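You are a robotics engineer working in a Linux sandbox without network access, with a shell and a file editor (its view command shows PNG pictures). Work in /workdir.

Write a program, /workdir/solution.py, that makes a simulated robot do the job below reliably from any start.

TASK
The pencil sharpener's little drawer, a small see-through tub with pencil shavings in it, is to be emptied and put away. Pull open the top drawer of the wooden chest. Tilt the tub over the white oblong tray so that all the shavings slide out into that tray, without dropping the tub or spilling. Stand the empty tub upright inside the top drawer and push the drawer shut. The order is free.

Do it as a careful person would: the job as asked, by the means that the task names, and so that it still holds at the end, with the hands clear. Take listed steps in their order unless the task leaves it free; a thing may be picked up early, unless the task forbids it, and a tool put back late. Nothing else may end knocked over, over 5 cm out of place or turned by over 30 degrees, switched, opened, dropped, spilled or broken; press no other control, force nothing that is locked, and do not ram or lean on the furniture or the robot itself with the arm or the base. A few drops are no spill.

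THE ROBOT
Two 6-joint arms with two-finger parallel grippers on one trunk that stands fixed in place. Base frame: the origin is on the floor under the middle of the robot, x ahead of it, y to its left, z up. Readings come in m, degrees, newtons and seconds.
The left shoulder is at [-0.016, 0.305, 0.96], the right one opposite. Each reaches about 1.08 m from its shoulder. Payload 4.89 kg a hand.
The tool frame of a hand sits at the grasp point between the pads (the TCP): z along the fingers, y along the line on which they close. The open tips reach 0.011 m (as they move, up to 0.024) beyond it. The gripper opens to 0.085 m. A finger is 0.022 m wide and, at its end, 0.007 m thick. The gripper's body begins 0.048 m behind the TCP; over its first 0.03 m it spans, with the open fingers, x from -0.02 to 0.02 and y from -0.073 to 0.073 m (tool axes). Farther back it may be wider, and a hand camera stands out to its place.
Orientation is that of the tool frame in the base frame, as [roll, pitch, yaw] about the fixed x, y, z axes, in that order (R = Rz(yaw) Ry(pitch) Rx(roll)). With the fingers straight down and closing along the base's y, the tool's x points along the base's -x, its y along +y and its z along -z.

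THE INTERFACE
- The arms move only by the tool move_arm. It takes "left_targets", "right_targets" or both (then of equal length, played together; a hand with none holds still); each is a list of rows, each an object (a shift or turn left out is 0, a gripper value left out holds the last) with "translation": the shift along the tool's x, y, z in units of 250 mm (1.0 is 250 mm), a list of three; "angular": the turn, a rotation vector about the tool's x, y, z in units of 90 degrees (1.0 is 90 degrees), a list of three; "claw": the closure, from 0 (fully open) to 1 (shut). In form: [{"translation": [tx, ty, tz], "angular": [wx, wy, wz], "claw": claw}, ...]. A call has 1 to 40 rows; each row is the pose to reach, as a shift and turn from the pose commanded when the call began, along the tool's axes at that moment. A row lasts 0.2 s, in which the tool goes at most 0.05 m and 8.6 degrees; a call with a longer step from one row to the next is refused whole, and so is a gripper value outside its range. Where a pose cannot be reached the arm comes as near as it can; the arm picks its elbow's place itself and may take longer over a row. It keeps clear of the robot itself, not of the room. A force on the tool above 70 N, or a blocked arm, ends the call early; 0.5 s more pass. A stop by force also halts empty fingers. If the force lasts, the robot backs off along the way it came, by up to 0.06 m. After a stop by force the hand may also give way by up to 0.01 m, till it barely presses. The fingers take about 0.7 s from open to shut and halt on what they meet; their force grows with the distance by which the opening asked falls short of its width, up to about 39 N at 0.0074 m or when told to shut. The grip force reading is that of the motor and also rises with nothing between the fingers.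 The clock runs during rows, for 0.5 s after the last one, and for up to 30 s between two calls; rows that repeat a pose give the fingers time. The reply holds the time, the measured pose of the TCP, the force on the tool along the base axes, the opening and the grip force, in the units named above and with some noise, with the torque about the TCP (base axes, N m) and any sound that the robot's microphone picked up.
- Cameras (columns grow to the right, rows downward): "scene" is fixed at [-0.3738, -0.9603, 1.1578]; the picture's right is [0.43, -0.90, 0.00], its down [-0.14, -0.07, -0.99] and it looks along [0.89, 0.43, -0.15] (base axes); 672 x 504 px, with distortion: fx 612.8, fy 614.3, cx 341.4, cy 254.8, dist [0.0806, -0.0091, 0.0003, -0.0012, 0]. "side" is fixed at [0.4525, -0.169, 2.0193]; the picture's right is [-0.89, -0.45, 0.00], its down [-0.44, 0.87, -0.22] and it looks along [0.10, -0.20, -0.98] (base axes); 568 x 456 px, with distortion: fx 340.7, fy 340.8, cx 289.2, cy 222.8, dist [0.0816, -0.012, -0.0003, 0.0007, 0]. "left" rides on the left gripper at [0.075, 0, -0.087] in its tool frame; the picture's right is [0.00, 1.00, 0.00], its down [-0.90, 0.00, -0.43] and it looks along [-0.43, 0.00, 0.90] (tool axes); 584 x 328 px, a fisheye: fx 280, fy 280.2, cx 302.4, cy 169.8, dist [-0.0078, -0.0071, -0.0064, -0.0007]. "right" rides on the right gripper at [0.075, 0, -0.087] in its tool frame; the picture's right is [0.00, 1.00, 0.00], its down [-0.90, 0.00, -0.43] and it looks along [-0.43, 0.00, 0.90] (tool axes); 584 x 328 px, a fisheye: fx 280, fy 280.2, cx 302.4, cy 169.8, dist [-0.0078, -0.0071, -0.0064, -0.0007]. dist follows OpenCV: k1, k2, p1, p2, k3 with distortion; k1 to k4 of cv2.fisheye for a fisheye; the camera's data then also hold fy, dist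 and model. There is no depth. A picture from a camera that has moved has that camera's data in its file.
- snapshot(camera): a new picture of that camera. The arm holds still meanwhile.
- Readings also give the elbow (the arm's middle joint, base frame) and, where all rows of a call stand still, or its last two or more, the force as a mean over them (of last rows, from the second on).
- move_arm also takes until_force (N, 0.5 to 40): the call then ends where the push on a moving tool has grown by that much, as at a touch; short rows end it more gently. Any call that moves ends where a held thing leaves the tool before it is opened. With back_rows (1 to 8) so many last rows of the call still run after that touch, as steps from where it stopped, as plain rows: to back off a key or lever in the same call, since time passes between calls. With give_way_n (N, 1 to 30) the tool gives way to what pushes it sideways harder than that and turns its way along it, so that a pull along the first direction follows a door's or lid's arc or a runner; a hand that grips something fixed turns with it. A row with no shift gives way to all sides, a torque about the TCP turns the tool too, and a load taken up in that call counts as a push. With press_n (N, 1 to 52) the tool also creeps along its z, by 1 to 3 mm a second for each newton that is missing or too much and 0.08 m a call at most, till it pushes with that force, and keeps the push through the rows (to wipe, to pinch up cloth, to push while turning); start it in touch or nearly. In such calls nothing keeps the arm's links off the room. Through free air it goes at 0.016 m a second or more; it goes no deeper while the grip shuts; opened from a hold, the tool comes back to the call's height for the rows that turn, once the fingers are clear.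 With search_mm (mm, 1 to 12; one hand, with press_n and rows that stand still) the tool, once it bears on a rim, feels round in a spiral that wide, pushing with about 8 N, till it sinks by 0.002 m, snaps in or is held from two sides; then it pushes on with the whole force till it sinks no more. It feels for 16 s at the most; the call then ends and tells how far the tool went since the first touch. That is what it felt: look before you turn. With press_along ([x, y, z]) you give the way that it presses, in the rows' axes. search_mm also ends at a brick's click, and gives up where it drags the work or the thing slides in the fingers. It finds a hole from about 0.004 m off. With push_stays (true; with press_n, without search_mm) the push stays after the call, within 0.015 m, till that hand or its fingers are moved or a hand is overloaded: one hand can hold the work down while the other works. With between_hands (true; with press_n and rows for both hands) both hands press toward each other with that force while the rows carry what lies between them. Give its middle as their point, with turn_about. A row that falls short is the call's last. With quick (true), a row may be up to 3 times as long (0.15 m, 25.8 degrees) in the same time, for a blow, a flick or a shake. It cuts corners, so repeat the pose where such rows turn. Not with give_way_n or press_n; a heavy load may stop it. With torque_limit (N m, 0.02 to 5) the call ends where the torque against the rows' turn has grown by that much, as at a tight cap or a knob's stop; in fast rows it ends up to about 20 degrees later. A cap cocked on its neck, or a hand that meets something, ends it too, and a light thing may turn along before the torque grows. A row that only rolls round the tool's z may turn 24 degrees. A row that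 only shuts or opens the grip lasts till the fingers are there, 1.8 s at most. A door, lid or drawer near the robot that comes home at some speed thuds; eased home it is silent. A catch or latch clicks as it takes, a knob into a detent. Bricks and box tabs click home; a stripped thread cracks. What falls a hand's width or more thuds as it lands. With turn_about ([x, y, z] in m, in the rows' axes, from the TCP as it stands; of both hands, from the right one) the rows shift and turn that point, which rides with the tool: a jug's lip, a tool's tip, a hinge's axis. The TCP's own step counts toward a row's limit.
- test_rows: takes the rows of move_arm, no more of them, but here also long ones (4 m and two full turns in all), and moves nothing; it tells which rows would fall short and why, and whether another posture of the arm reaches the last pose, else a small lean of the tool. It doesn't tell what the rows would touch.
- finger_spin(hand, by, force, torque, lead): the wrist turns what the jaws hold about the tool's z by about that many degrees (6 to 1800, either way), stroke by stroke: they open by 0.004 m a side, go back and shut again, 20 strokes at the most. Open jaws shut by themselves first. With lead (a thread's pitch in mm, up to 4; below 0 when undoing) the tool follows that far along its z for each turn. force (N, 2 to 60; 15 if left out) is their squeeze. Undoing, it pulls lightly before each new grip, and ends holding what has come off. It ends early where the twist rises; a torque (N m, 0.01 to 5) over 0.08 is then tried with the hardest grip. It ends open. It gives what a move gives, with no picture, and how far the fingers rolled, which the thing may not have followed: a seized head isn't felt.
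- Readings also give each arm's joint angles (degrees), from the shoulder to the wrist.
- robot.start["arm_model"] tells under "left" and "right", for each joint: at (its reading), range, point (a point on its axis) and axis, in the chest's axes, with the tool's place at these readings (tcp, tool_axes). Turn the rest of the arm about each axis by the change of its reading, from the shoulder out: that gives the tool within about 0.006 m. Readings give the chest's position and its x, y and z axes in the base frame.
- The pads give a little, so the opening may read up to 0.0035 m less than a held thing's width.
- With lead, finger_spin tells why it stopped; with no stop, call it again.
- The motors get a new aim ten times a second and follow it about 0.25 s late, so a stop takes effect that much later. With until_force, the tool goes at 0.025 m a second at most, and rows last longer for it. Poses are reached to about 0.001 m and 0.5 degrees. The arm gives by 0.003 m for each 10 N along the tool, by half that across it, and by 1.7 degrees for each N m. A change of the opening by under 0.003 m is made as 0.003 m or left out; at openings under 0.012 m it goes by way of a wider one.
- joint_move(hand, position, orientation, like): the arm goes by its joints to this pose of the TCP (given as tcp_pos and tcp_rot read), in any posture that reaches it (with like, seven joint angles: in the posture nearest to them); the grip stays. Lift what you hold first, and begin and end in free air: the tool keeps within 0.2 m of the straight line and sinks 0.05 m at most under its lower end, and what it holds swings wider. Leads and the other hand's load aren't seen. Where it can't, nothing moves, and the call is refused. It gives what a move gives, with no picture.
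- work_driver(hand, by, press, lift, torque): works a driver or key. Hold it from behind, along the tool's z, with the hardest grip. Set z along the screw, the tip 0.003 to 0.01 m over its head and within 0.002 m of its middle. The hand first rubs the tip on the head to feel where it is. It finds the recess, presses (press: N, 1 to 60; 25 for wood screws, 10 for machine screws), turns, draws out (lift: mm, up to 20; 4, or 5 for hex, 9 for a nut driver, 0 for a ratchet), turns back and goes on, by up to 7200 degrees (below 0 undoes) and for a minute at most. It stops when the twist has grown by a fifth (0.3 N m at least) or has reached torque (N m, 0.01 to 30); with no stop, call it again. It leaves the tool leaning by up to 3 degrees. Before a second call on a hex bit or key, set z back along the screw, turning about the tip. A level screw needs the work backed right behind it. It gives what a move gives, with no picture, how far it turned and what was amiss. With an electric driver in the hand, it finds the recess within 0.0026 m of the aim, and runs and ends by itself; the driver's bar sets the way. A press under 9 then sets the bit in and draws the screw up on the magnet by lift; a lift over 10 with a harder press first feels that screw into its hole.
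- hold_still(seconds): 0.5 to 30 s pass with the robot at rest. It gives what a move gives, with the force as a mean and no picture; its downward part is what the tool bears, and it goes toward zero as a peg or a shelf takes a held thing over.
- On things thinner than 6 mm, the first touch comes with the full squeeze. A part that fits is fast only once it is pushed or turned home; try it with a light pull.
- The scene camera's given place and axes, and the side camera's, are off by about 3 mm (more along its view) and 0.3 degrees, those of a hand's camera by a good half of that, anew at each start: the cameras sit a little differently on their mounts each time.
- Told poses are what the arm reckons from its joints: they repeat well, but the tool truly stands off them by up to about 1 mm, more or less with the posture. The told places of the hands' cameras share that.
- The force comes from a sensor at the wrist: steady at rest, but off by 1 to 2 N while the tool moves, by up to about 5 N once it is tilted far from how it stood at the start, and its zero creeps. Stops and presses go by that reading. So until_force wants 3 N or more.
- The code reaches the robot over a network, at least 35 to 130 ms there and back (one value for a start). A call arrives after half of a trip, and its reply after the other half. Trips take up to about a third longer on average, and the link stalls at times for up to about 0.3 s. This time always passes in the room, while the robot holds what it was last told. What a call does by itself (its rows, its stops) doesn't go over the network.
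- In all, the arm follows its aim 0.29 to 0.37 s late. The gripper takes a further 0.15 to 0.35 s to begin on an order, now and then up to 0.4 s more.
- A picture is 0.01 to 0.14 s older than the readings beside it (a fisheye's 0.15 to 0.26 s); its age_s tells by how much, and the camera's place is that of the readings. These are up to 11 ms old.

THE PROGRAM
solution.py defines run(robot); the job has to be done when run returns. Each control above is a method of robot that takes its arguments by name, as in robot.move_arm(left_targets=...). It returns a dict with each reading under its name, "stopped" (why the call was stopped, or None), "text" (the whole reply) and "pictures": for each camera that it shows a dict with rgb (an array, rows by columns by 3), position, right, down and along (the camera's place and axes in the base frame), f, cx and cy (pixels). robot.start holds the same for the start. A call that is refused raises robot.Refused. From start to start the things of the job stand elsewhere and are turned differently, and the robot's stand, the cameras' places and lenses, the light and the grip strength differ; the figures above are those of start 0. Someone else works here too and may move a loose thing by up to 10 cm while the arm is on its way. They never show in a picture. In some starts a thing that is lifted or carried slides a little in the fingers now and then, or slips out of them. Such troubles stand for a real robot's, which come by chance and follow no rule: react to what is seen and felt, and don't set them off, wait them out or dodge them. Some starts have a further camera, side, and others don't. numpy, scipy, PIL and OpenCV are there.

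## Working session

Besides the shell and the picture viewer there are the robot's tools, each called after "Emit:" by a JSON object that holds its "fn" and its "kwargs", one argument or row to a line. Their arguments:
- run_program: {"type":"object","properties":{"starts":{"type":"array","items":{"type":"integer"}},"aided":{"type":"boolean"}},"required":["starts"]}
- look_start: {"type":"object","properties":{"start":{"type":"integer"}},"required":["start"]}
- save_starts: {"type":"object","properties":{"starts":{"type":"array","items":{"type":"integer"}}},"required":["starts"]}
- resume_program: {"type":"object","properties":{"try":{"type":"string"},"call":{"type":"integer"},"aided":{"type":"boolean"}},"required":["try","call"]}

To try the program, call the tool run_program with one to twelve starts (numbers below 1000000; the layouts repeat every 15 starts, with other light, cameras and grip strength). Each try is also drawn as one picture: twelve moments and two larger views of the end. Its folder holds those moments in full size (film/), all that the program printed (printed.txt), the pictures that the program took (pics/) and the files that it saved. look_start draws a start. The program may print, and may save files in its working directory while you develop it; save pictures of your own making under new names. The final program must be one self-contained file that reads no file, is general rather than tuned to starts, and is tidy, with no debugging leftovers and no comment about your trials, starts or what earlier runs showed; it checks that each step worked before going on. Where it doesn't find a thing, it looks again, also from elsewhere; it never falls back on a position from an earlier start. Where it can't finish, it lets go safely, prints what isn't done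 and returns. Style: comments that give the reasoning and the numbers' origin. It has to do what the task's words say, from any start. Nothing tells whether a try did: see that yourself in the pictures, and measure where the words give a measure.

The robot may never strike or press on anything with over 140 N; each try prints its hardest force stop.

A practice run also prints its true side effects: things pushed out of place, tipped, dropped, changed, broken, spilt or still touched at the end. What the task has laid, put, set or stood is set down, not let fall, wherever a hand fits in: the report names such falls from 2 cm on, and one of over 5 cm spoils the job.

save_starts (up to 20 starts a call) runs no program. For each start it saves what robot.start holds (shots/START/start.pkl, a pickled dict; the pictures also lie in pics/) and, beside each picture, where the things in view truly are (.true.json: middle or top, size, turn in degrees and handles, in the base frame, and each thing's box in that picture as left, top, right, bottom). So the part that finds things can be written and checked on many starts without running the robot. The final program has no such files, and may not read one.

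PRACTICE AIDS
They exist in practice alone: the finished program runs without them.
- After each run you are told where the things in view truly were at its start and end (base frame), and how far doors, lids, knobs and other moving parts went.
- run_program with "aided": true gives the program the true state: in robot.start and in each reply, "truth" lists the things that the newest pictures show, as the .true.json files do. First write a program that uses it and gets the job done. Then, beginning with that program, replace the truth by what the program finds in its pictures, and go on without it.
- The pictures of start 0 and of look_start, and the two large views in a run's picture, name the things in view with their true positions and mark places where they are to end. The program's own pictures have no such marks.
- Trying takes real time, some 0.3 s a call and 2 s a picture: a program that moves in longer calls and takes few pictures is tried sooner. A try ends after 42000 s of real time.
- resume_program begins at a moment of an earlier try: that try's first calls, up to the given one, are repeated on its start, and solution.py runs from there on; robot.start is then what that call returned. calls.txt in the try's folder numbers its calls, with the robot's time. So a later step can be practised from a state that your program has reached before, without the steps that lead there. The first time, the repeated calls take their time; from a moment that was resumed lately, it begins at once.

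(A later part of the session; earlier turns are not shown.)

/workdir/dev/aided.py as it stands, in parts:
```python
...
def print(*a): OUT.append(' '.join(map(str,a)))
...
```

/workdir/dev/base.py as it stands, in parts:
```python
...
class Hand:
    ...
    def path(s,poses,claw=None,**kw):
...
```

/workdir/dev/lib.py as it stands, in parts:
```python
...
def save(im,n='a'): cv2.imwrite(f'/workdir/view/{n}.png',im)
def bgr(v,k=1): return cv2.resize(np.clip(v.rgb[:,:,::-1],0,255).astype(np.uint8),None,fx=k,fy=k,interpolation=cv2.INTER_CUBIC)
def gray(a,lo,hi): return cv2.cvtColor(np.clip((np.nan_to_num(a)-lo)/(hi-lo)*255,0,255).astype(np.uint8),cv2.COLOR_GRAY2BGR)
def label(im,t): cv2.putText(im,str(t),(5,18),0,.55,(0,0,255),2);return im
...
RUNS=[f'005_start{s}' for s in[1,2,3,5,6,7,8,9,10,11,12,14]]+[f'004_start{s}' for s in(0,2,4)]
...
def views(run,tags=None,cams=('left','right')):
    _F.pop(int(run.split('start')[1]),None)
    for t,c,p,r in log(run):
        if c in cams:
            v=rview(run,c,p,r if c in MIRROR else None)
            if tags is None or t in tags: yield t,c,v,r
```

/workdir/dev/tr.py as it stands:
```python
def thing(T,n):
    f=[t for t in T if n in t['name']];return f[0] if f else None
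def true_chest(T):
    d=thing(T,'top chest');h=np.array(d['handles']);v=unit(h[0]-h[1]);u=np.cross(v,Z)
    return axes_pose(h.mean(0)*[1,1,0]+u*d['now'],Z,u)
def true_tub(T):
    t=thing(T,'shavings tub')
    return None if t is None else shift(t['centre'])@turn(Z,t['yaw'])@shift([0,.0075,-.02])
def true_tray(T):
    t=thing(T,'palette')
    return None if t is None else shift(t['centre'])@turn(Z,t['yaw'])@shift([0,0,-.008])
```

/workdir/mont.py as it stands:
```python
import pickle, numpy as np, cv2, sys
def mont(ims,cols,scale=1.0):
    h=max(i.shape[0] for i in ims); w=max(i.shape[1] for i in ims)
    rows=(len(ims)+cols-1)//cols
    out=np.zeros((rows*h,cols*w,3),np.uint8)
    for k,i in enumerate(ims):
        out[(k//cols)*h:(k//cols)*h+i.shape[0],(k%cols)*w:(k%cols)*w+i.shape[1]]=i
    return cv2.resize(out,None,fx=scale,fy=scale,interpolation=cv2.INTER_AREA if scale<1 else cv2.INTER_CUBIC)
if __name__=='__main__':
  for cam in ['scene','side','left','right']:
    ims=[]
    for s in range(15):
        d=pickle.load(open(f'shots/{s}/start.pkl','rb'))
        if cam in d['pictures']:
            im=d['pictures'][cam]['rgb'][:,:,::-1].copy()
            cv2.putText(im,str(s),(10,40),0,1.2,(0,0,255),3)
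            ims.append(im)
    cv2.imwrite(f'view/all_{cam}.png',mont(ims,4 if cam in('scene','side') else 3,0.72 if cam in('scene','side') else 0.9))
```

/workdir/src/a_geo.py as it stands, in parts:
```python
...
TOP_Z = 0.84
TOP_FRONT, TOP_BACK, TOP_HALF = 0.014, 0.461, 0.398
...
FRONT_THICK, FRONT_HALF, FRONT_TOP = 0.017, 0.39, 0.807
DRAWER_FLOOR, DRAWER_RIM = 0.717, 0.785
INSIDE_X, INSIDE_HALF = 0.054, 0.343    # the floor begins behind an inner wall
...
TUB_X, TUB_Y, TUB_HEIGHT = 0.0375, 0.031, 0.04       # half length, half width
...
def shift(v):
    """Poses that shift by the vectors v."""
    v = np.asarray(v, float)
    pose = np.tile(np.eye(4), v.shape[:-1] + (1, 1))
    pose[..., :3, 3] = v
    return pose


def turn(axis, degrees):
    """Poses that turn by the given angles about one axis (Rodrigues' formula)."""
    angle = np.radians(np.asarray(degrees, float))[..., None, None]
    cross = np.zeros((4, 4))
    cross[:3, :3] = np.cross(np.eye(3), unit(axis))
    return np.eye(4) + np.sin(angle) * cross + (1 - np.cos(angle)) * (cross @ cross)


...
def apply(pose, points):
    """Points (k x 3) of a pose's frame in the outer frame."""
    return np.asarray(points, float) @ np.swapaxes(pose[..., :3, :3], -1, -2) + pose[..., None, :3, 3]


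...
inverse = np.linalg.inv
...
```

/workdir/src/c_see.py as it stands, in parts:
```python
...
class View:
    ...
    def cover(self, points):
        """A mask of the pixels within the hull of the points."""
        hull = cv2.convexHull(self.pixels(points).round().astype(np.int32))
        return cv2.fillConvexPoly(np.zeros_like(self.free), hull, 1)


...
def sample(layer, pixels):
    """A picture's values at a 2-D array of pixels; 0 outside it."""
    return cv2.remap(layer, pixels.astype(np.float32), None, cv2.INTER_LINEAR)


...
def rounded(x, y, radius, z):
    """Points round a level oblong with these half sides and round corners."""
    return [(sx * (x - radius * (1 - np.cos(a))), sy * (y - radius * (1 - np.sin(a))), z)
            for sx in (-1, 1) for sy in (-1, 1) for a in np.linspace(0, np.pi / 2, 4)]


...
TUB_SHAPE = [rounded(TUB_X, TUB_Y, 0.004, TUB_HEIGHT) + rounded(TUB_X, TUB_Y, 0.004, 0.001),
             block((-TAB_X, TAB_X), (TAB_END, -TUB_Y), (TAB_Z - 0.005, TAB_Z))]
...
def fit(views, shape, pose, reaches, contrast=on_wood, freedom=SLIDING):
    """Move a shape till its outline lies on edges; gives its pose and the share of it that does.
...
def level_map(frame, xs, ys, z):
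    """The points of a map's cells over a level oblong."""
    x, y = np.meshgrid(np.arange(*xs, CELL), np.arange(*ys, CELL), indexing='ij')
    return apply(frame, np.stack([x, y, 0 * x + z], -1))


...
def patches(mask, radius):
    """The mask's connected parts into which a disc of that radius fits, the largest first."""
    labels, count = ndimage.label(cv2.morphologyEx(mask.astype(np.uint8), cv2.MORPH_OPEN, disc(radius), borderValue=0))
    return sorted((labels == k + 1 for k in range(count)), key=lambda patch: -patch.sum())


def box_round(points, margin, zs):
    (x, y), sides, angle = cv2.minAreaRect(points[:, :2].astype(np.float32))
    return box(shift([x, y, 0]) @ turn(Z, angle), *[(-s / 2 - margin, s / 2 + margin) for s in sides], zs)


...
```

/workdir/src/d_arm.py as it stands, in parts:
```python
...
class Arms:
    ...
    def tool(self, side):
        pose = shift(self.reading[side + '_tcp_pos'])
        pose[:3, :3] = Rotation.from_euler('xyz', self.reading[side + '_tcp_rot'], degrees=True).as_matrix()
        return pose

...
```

View /workdir/view/a.png

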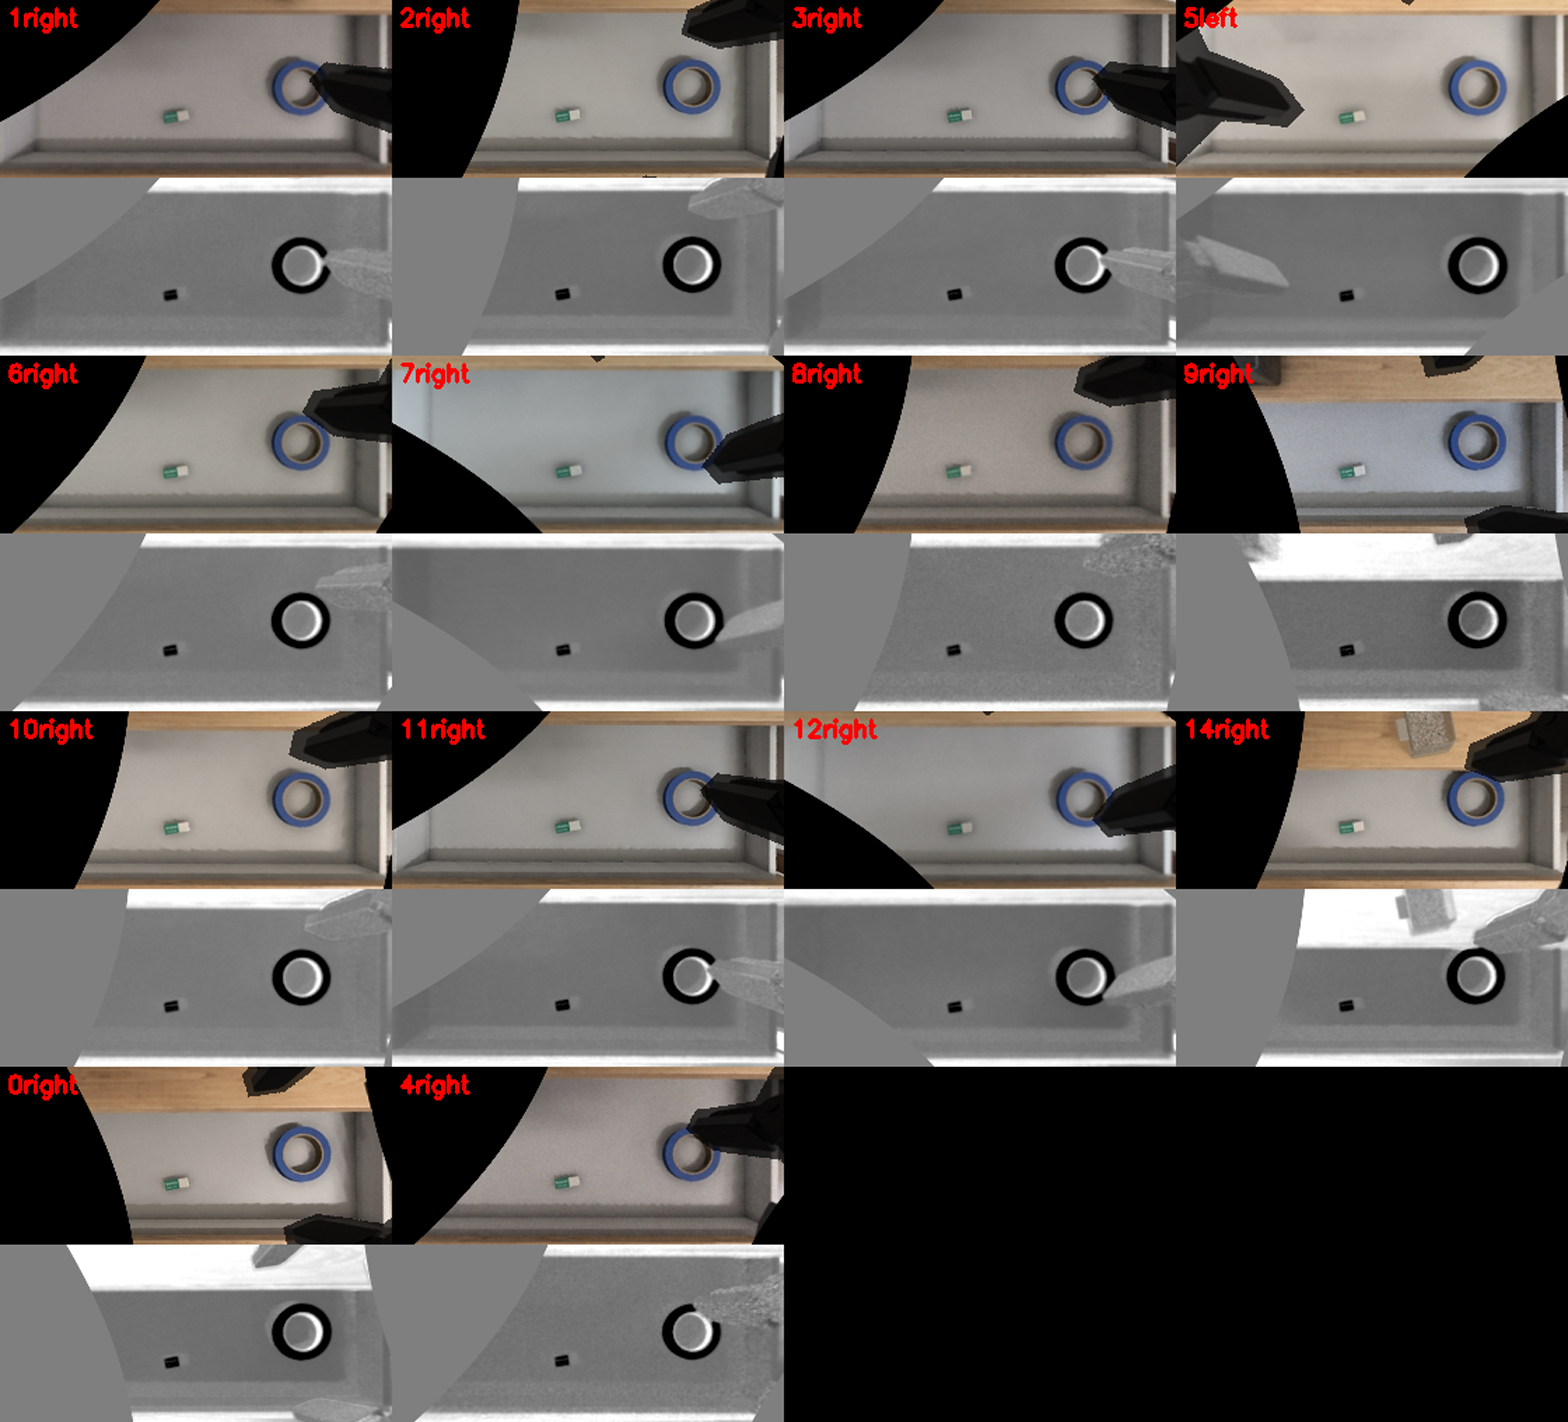

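```bash
cd /workdir && cat > dev/t.py <<'EOF'
import sys;sys.path.insert(0,'/workdir/dev')
from lib import *
ims=[]
for run in [RUNS[i] for i in(0,1,2,3,5,7,10)]:
    for t,c,v,r in views(run,['h1','h2','h60','h130','hb0']):
        ims.append(label(bgr(v),run[9:]+t))
save(mont(ims,5,.62))
EOF
python3 dev/t.py
```

```text
(no output)
```

View /workdir/view/a.png

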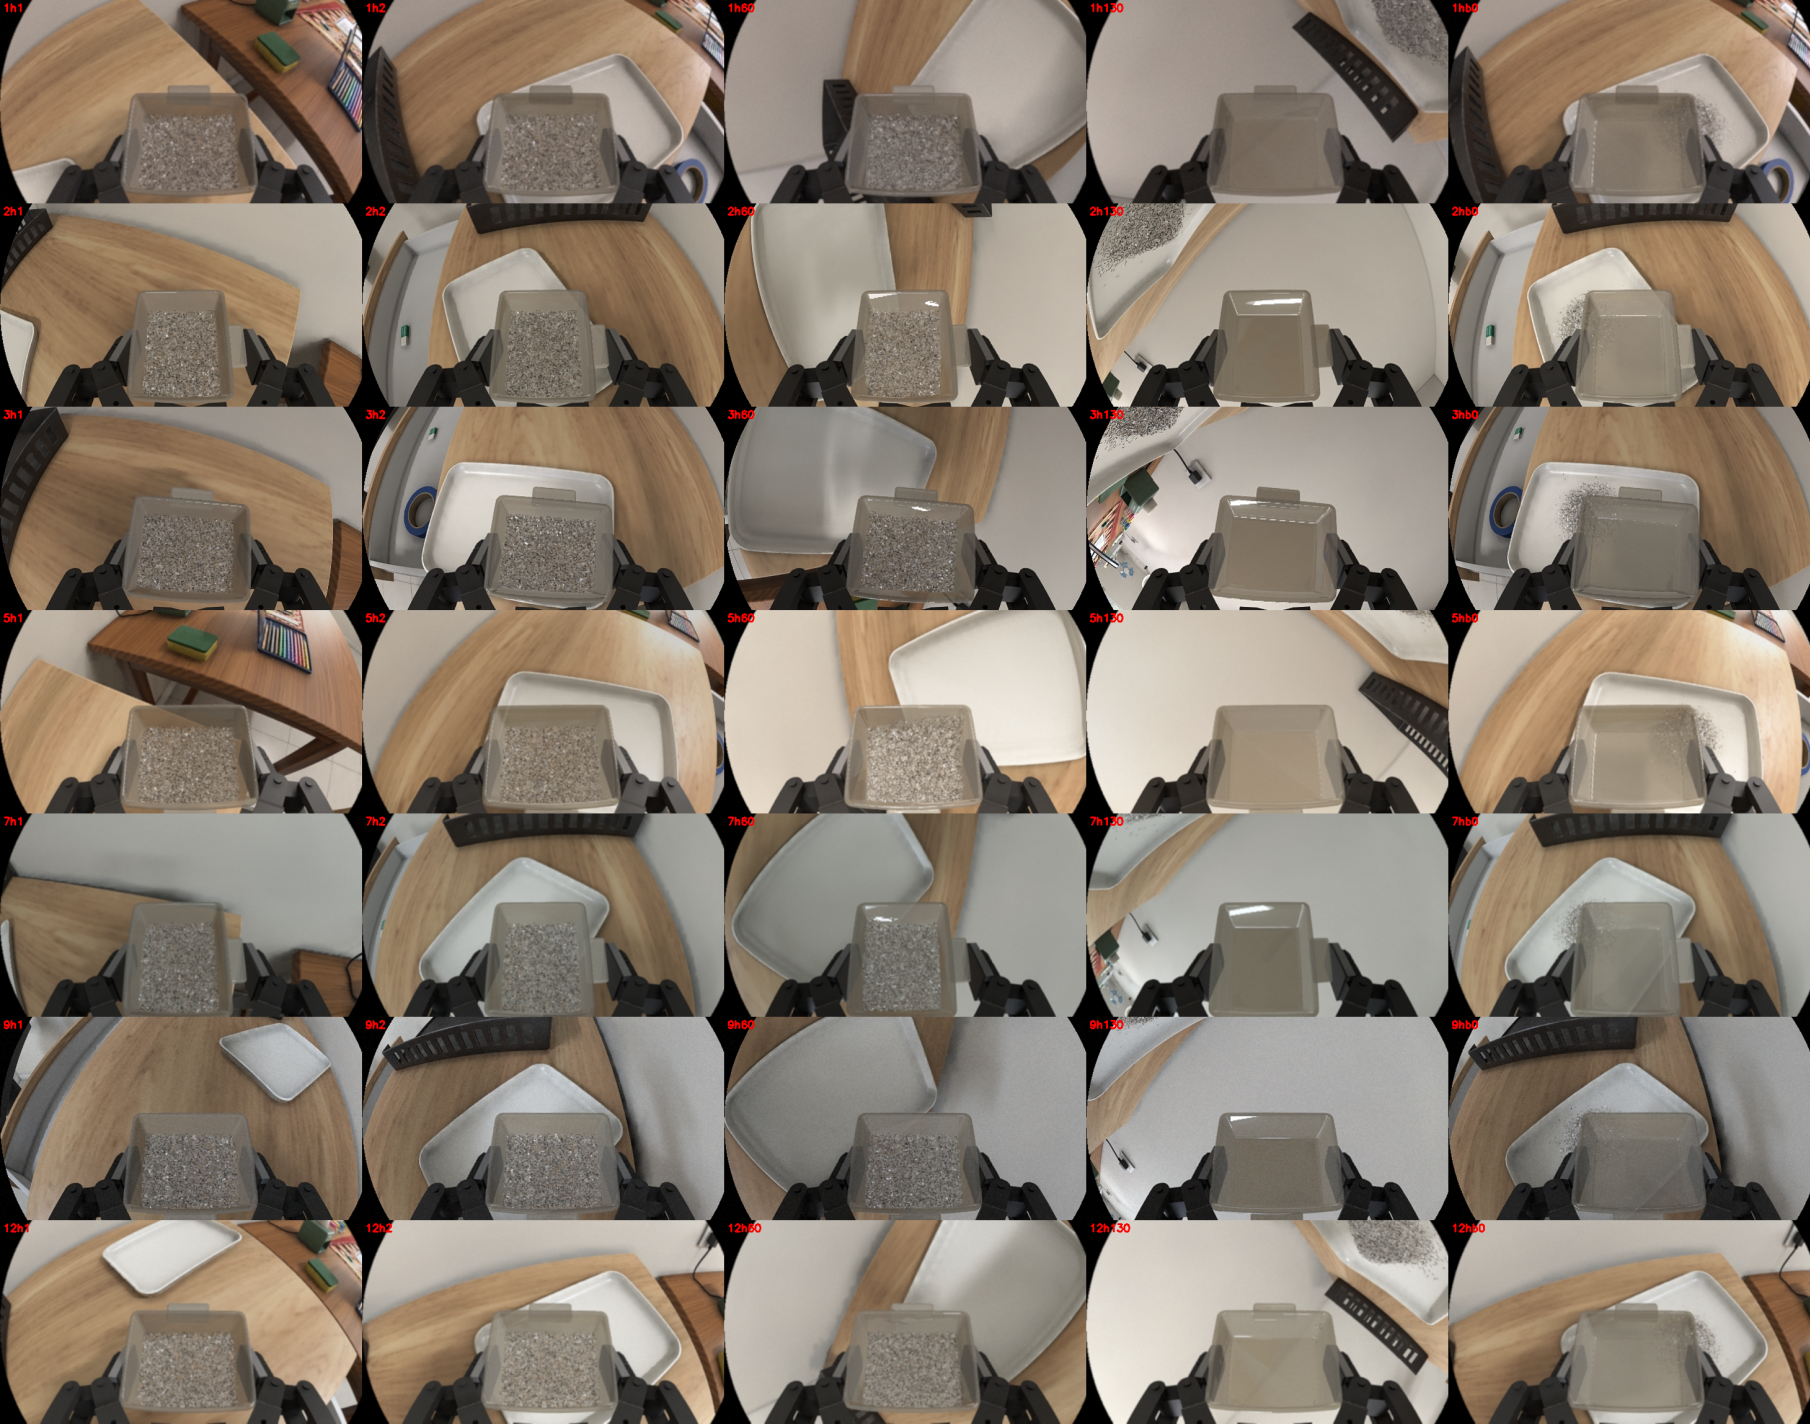

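```bash
cd /workdir && cat >> src/c_see.py <<'EOF'

def drawer_contents(view, room):
    """Boxes round what lies on the open drawer's grey floor, and round what the picture leaves out."""
    drawer = room.drawer()
    cells = level_map(np.eye(4), (INSIDE_X, room.opening + TOP_FRONT), (-INSIDE_HALF, INSIDE_HALF), DRAWER_FLOOR)
    points, toward = apply(drawer, cells), apply(inverse(drawer), [view.place]) - cells
    pixels = view.pixels(points)
    shown = sample(view.free, pixels) > 0
    # The oak of the drawer's front and of the top hides a strip of the floor.
    over_front, under_top = (cells[..., 0] + toward[..., 0] / toward[..., 2] * (z - DRAWER_FLOOR) for z in (FRONT_TOP, TOP_Z))
    seen = shown & (over_front > INSIDE_X) & (under_top < room.opening + TOP_FRONT - 0.015)
    light, warmth, green = (a - np.median(a[seen]) for a in (sample(b, pixels) for b in (view.light, view.warmth, view.green)))
    taken = seen & ((np.hypot(warmth, 2 * green) > 0.25) | (light < -1))
    # The margin takes in a coloured thing's pale parts.
    return ([box_round(points[patch], 0.02, (DRAWER_FLOOR, DRAWER_FLOOR + 0.03)) for patch in patches(taken, 0.003)]
            + [box_round(points[patch], 0, (DRAWER_FLOOR, DRAWER_FLOOR + 0.03)) for patch in patches(~shown, 0.02)])


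def speckled(view, tub):
    """The share of the tub's inside that is speckled: shavings are, glints and edges behind it are lines."""
    fine = cv2.GaussianBlur(view.light, (0, 0), 0.8) - cv2.GaussianBlur(view.light, (0, 0), 2.5)
    dy, dx = np.gradient(fine)
    xx, xy, yy = (cv2.GaussianBlur(a, (0, 0), 3) for a in (dx * dx, dx * dy, dy * dy))
    # The lesser eigenvalue of the structure tensor is high only where the light varies every way.
    rough = np.sqrt(np.maximum((xx + yy) / 2 - np.hypot((xx - yy) / 2, xy), 0))
    inside = view.cover(apply(tub, rounded(TUB_X - 0.004, TUB_Y - 0.004, 0.004, TUB_HEIGHT))) > 0
    return rough, inside
EOF
cat > dev/t.py <<'EOF'
import sys;sys.path.insert(0,'/workdir/dev')
from lib import *
ims=[];rng=np.random.default_rng(0)
for run in RUNS[:12]:
    o=[];o2=[]
    for t,c,v,r in views(run,['h0','h1','h2','h60','h105','h120','h130','hb55','hb0','hd0','hd1']):
        if t=='h0': g=inverse(true_tub(r['truth']))@v.tool
        T=v.tool@inverse(g)
        S=v.tool@shift([rng.uniform(-.008,.008),0,rng.uniform(-.008,.008)])@turn(Y,rng.uniform(-8,8))@inverse(g)
        b,q=fit([v],TUB_SHAPE,S,(.015,.006,.003),on_anything,((g[:3,0],g[:3,2]),(g[:3,1],)))
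        d=inverse(v.tool)@b@g;o.append('%s %.0f %.0f %.0f° %.2f'%(t,d[0,3]*1e3,d[2,3]*1e3,np.degrees(np.arcsin(d[0,2])),q))
        rough,ins=speckled(v,T);o2.append('%s %.1f/%.1f/%.1f'%(t,*np.percentile(rough[ins],[20,50,95])*1000))
        if t in('h2','h105','h120','h130','hb55','hd0') and run[9:] in('1','3','7','9','12'):
            ims.append(np.vstack([label(bgr(v)[120:,190:420].copy(),run[9:]+t),gray(rough*ins,0,.01)[120:,190:420]]))
    print(run[9:],' | '.join(o));print('     ',' | '.join(o2))
save(mont(ims,12,.68))
EOF
python3 dev/t.py
```

```text
1 h0 2 -4 -7° 0.00 | h1 -0 -1 -1° 0.89 | h2 -0 -2 -2° 0.89 | h60 4 -4 -18° 0.76 | h105 0 -2 -2° 0.87 | h120 0 -1 -1° 0.84 | h130 -3 -1 -8° 0.00 | hb55 -1 -1 0° 0.91 | hb0 -0 -5 -12° 0.00 | hd0 -1 -0 1° 0.86 | hd1 -0 -2 -2° 0.75
      h0 3.9/15.1/24.5 | h1 4.0/15.5/24.8 | h2 4.0/15.4/24.2 | h60 3.8/14.6/23.3 | h105 2.0/2.6/15.4 | h120 1.9/2.3/4.8 | h130 1.9/2.3/4.5 | hb55 2.1/2.7/7.3 | hb0 1.9/2.5/8.4 | hd0 1.8/2.3/5.5 | hd1 2.2/2.6/5.8
2 h0 0 3 -1° 0.96 | h1 1 2 -3° 0.95 | h2 1 2 -3° 0.91 | h60 -0 4 -0° 0.89 | h105 0 4 -1° 0.92 | h120 0 4 -0° 0.95 | h130 1 3 -3° 0.95 | hb55 1 2 -3° 0.91 | hb0 5 -4 -7° 0.00 | hd0 0 4 0° 0.78 | hd1 0 3 -1° 0.80
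      h0 6.6/25.3/39.3 | h1 6.5/25.3/39.2 | h2 6.4/24.6/36.7 | h60 9.5/22.5/33.7 | h105 1.2/1.8/28.2 | h120 1.1/1.5/7.2 | h130 1.2/1.6/8.6 | hb55 1.3/1.8/8.2 | hb0 1.0/1.6/9.1 | hd0 1.1/1.4/4.6 | hd1 1.2/1.5/4.1
3 h0 -0 3 -2° 0.97 | h1 -1 4 -0° 0.95 | h2 0 1 -1° 0.83 | h60 -1 4 -0° 0.94 | h105 -1 4 -1° 0.96 | h120 0 2 -3° 0.96 | h130 -0 3 -3° 0.98 | hb55 -1 4 -1° 0.93 | hb0 2 -2 -15° 0.72 | hd0 -1 4 -1° 0.75 | hd1 -1 4 -1° 0.77
      h0 5.3/25.2/38.1 | h1 5.4/25.8/38.2 | h2 5.7/27.4/41.6 | h60 7.5/25.5/40.5 | h105 1.5/2.4/35.1 | h120 1.1/1.6/16.6 | h130 1.2/1.7/14.3 | hb55 1.7/2.6/11.8 | hb0 1.3/2.0/11.3 | hd0 1.2/1.7/5.1 | hd1 1.3/1.6/4.8
5 h0 1 -3 -12° 0.73 | h1 1 -1 -16° 0.73 | h2 0 -5 -4° 0.96 | h60 -2 -1 4° 0.88 | h105 -8 4 -8° 0.00 | h120 -0 -3 -0° 0.88 | h130 -1 -3 0° 0.91 | hb55 1 -4 -4° 0.93 | hb0 1 -4 -4° 0.00 | hd0 6 -4 -6° 0.00 | hd1 -3 0 -1° 0.75
      h0 3.3/17.9/28.4 | h1 4.0/18.3/28.8 | h2 3.0/17.1/27.0 | h60 4.9/18.0/28.1 | h105 1.0/1.4/16.1 | h120 1.0/1.2/3.8 | h130 1.0/1.2/3.5 | hb55 1.0/1.4/5.2 | hb0 1.1/1.5/8.7 | hd0 1.3/1.8/5.0 | hd1 1.0/1.2/3.5
6 h0 -1 -1 -2° 0.90 | h1 -1 0 1° 0.89 | h2 -1 -0 1° 0.94 | h60 0 -2 -4° 0.86 | h105 -0 -2 -1° 0.89 | h120 -0 -1 -2° 0.91 | h130 -8 -2 -7° 0.00 | hb55 0 -1 -3° 0.88 | hb0 -0 -1 -2° 0.89 | hd0 -7 -2 -1° 0.00 | hd1 1 -3 -5° 0.83
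      h0 3.8/19.2/29.8 | h1 4.4/19.6/29.9 | h2 4.1/19.3/29.1 | h60 5.7/17.5/26.2 | h105 1.8/2.4/19.8 | h120 1.7/2.0/5.5 | h130 1.6/1.9/3.8 | hb55 1.8/2.2/5.5 | hb0 1.9/2.4/7.5 | hd0 1.8/2.3/6.8 | hd1 1.8/2.1/6.3
7 h0 2 -1 -5° 0.86 | h1 2 -1 -5° 0.81 | h2 2 -1 -5° 0.76 | h60 2 -1 -5° 0.72 | h105 1 -2 -3° 0.81 | h120 1 -1 -4° 0.80 | h130 1 -1 -3° 0.82 | hb55 2 -1 -5° 0.71 | hb0 1 -4 2° 0.73 | hd0 2 -4 0° 0.71 | hd1 2 -4 -2° 0.50
      h0 4.6/16.4/26.2 | h1 4.9/16.9/26.9 | h2 4.9/16.7/24.3 | h60 8.3/16.2/25.4 | h105 1.4/1.8/21.3 | h120 1.0/1.2/5.7 | h130 1.1/1.4/6.2 | hb55 1.3/1.7/6.3 | hb0 1.1/1.5/5.9 | hd0 1.0/1.3/3.0 | hd1 1.0/1.2/2.8
8 h0 2 1 -1° 0.86 | h1 -5 3 -5° 0.00 | h2 1 1 0° 0.81 | h60 1 1 -1° 0.90 | h105 -5 -2 -7° 0.00 | h120 1 1 -1° 0.94 | h130 1 1 -1° 0.95 | hb55 2 3 -9° 0.66 | hb0 1 1 -1° 0.75 | hd0 2 1 -1° 0.71 | hd1 2 1 -0° 0.68
      h0 6.3/15.1/24.4 | h1 6.4/15.0/23.8 | h2 5.7/15.4/22.9 | h60 8.3/15.1/23.8 | h105 3.8/4.6/19.5 | h120 3.2/3.7/6.9 | h130 3.2/3.7/6.7 | hb55 3.6/4.4/8.6 | hb0 3.4/4.2/7.1 | hd0 3.0/3.5/6.0 | hd1 3.2/3.7/5.6
9 h0 -1 -2 -2° 0.94 | h1 -7 1 -5° 0.00 | h2 -1 -2 -3° 0.89 | h60 1 -6 -9° 0.00 | h105 -1 -2 -1° 0.95 | h120 -1 -2 -3° 0.95 | h130 -1 -1 -2° 0.96 | hb55 -1 -2 -3° 0.85 | hb0 -1 -2 -2° 0.86 | hd0 -1 -1 -3° 0.78 | hd1 -1 -2 -1° 0.81
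      h0 5.9/23.2/37.2 | h1 6.0/24.2/39.1 | h2 5.4/23.6/36.9 | h60 6.3/23.0/35.4 | h105 3.8/4.7/28.5 | h120 3.5/4.1/6.8 | h130 3.6/4.2/7.7 | hb55 3.8/4.5/7.6 | hb0 3.7/4.5/8.6 | hd0 3.7/4.5/8.2 | hd1 3.7/4.3/7.5
10 h0 -3 -2 -2° 0.94 | h1 -3 -1 -2° 0.93 | h2 -2 -2 -4° 0.79 | h60 -3 -1 -3° 0.86 | h105 -3 -1 -2° 0.84 | h120 -3 -1 -2° 0.93 | h130 -3 -1 -1° 0.92 | hb55 -3 -0 -2° 0.87 | hb0 -3 -1 -1° 0.78 | hd0 -3 -2 -1° 0.76 | hd1 -2 -2 -1° 0.62
      h0 3.9/22.1/34.4 | h1 3.9/21.8/34.3 | h2 4.1/20.9/30.3 | h60 8.0/21.8/34.4 | h105 1.6/2.2/25.8 | h120 1.4/1.7/6.6 | h130 1.5/1.8/7.2 | hb55 1.7/2.3/10.5 | hb0 1.5/2.0/7.0 | hd0 1.5/1.9/4.4 | hd1 1.5/1.8/3.9
11 h0 -0 4 0° 0.93 | h1 -0 3 -1° 0.90 | h2 0 4 -0° 0.77 | h60 -0 4 0° 0.90 | h105 -0 4 -0° 0.94 | h120 -0 4 0° 0.95 | h130 -0 4 0° 0.95 | hb55 3 -6 -20° 0.00 | hb0 6 -4 -16° 0.75 | hd0 3 -3 -5° 0.00 | hd1 3 -2 -3° 0.00
      h0 5.5/27.7/42.0 | h1 5.4/28.1/42.2 | h2 5.0/27.7/41.9 | h60 7.9/27.6/42.5 | h105 1.6/2.2/27.6 | h120 1.5/1.9/5.9 | h130 1.5/1.9/6.2 | hb55 1.9/2.5/13.1 | hb0 1.5/2.3/8.5 | hd0 1.5/1.9/5.3 | hd1 1.5/1.9/4.8
12 h0 2 1 -1° 0.90 | h1 2 1 -1° 0.88 | h2 2 1 0° 0.88 | h60 3 0 -1° 0.83 | h105 2 1 -1° 0.85 | h120 2 1 -0° 0.84 | h130 2 1 -1° 0.87 | hb55 2 1 0° 0.78 | hb0 2 1 -1° 0.87 | hd0 2 1 -0° 0.86 | hd1 3 0 -1° 0.79
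      h0 4.8/15.7/24.1 | h1 5.1/16.0/23.6 | h2 4.7/15.4/23.3 | h60 4.3/14.8/21.2 | h105 1.4/2.0/15.2 | h120 1.3/1.6/5.3 | h130 1.3/1.6/5.2 | hb55 1.3/1.6/5.5 | hb0 1.3/1.7/6.9 | hd0 1.3/1.8/7.2 | hd1 1.4/1.7/7.1
14 h0 -4 -7 -8° 0.00 | h1 -0 4 -1° 0.92 | h2 12 21 -5° 0.60 | h60 -0 4 -1° 0.89 | h105 -1 5 -0° 0.93 | h120 0 -1 -7° 0.00 | h130 -0 5 0° 0.95 | hb55 -0 4 -0° 0.88 | hb0 4 -5 -3° 0.82 | hd0 0 3 -2° 0.78 | hd1 -1 4 -0° 0.74
      h0 4.6/21.4/32.7 | h1 4.8/21.9/32.7 | h2 4.9/23.3/34.0 | h60 7.7/21.1/32.4 | h105 2.0/2.5/23.8 | h120 1.9/2.3/6.2 | h130 1.9/2.3/6.8 | hb55 2.0/2.6/8.5 | hb0 1.9/2.4/7.5 | hd0 1.8/2.5/8.2 | hd1 1.8/2.1/6.5
```

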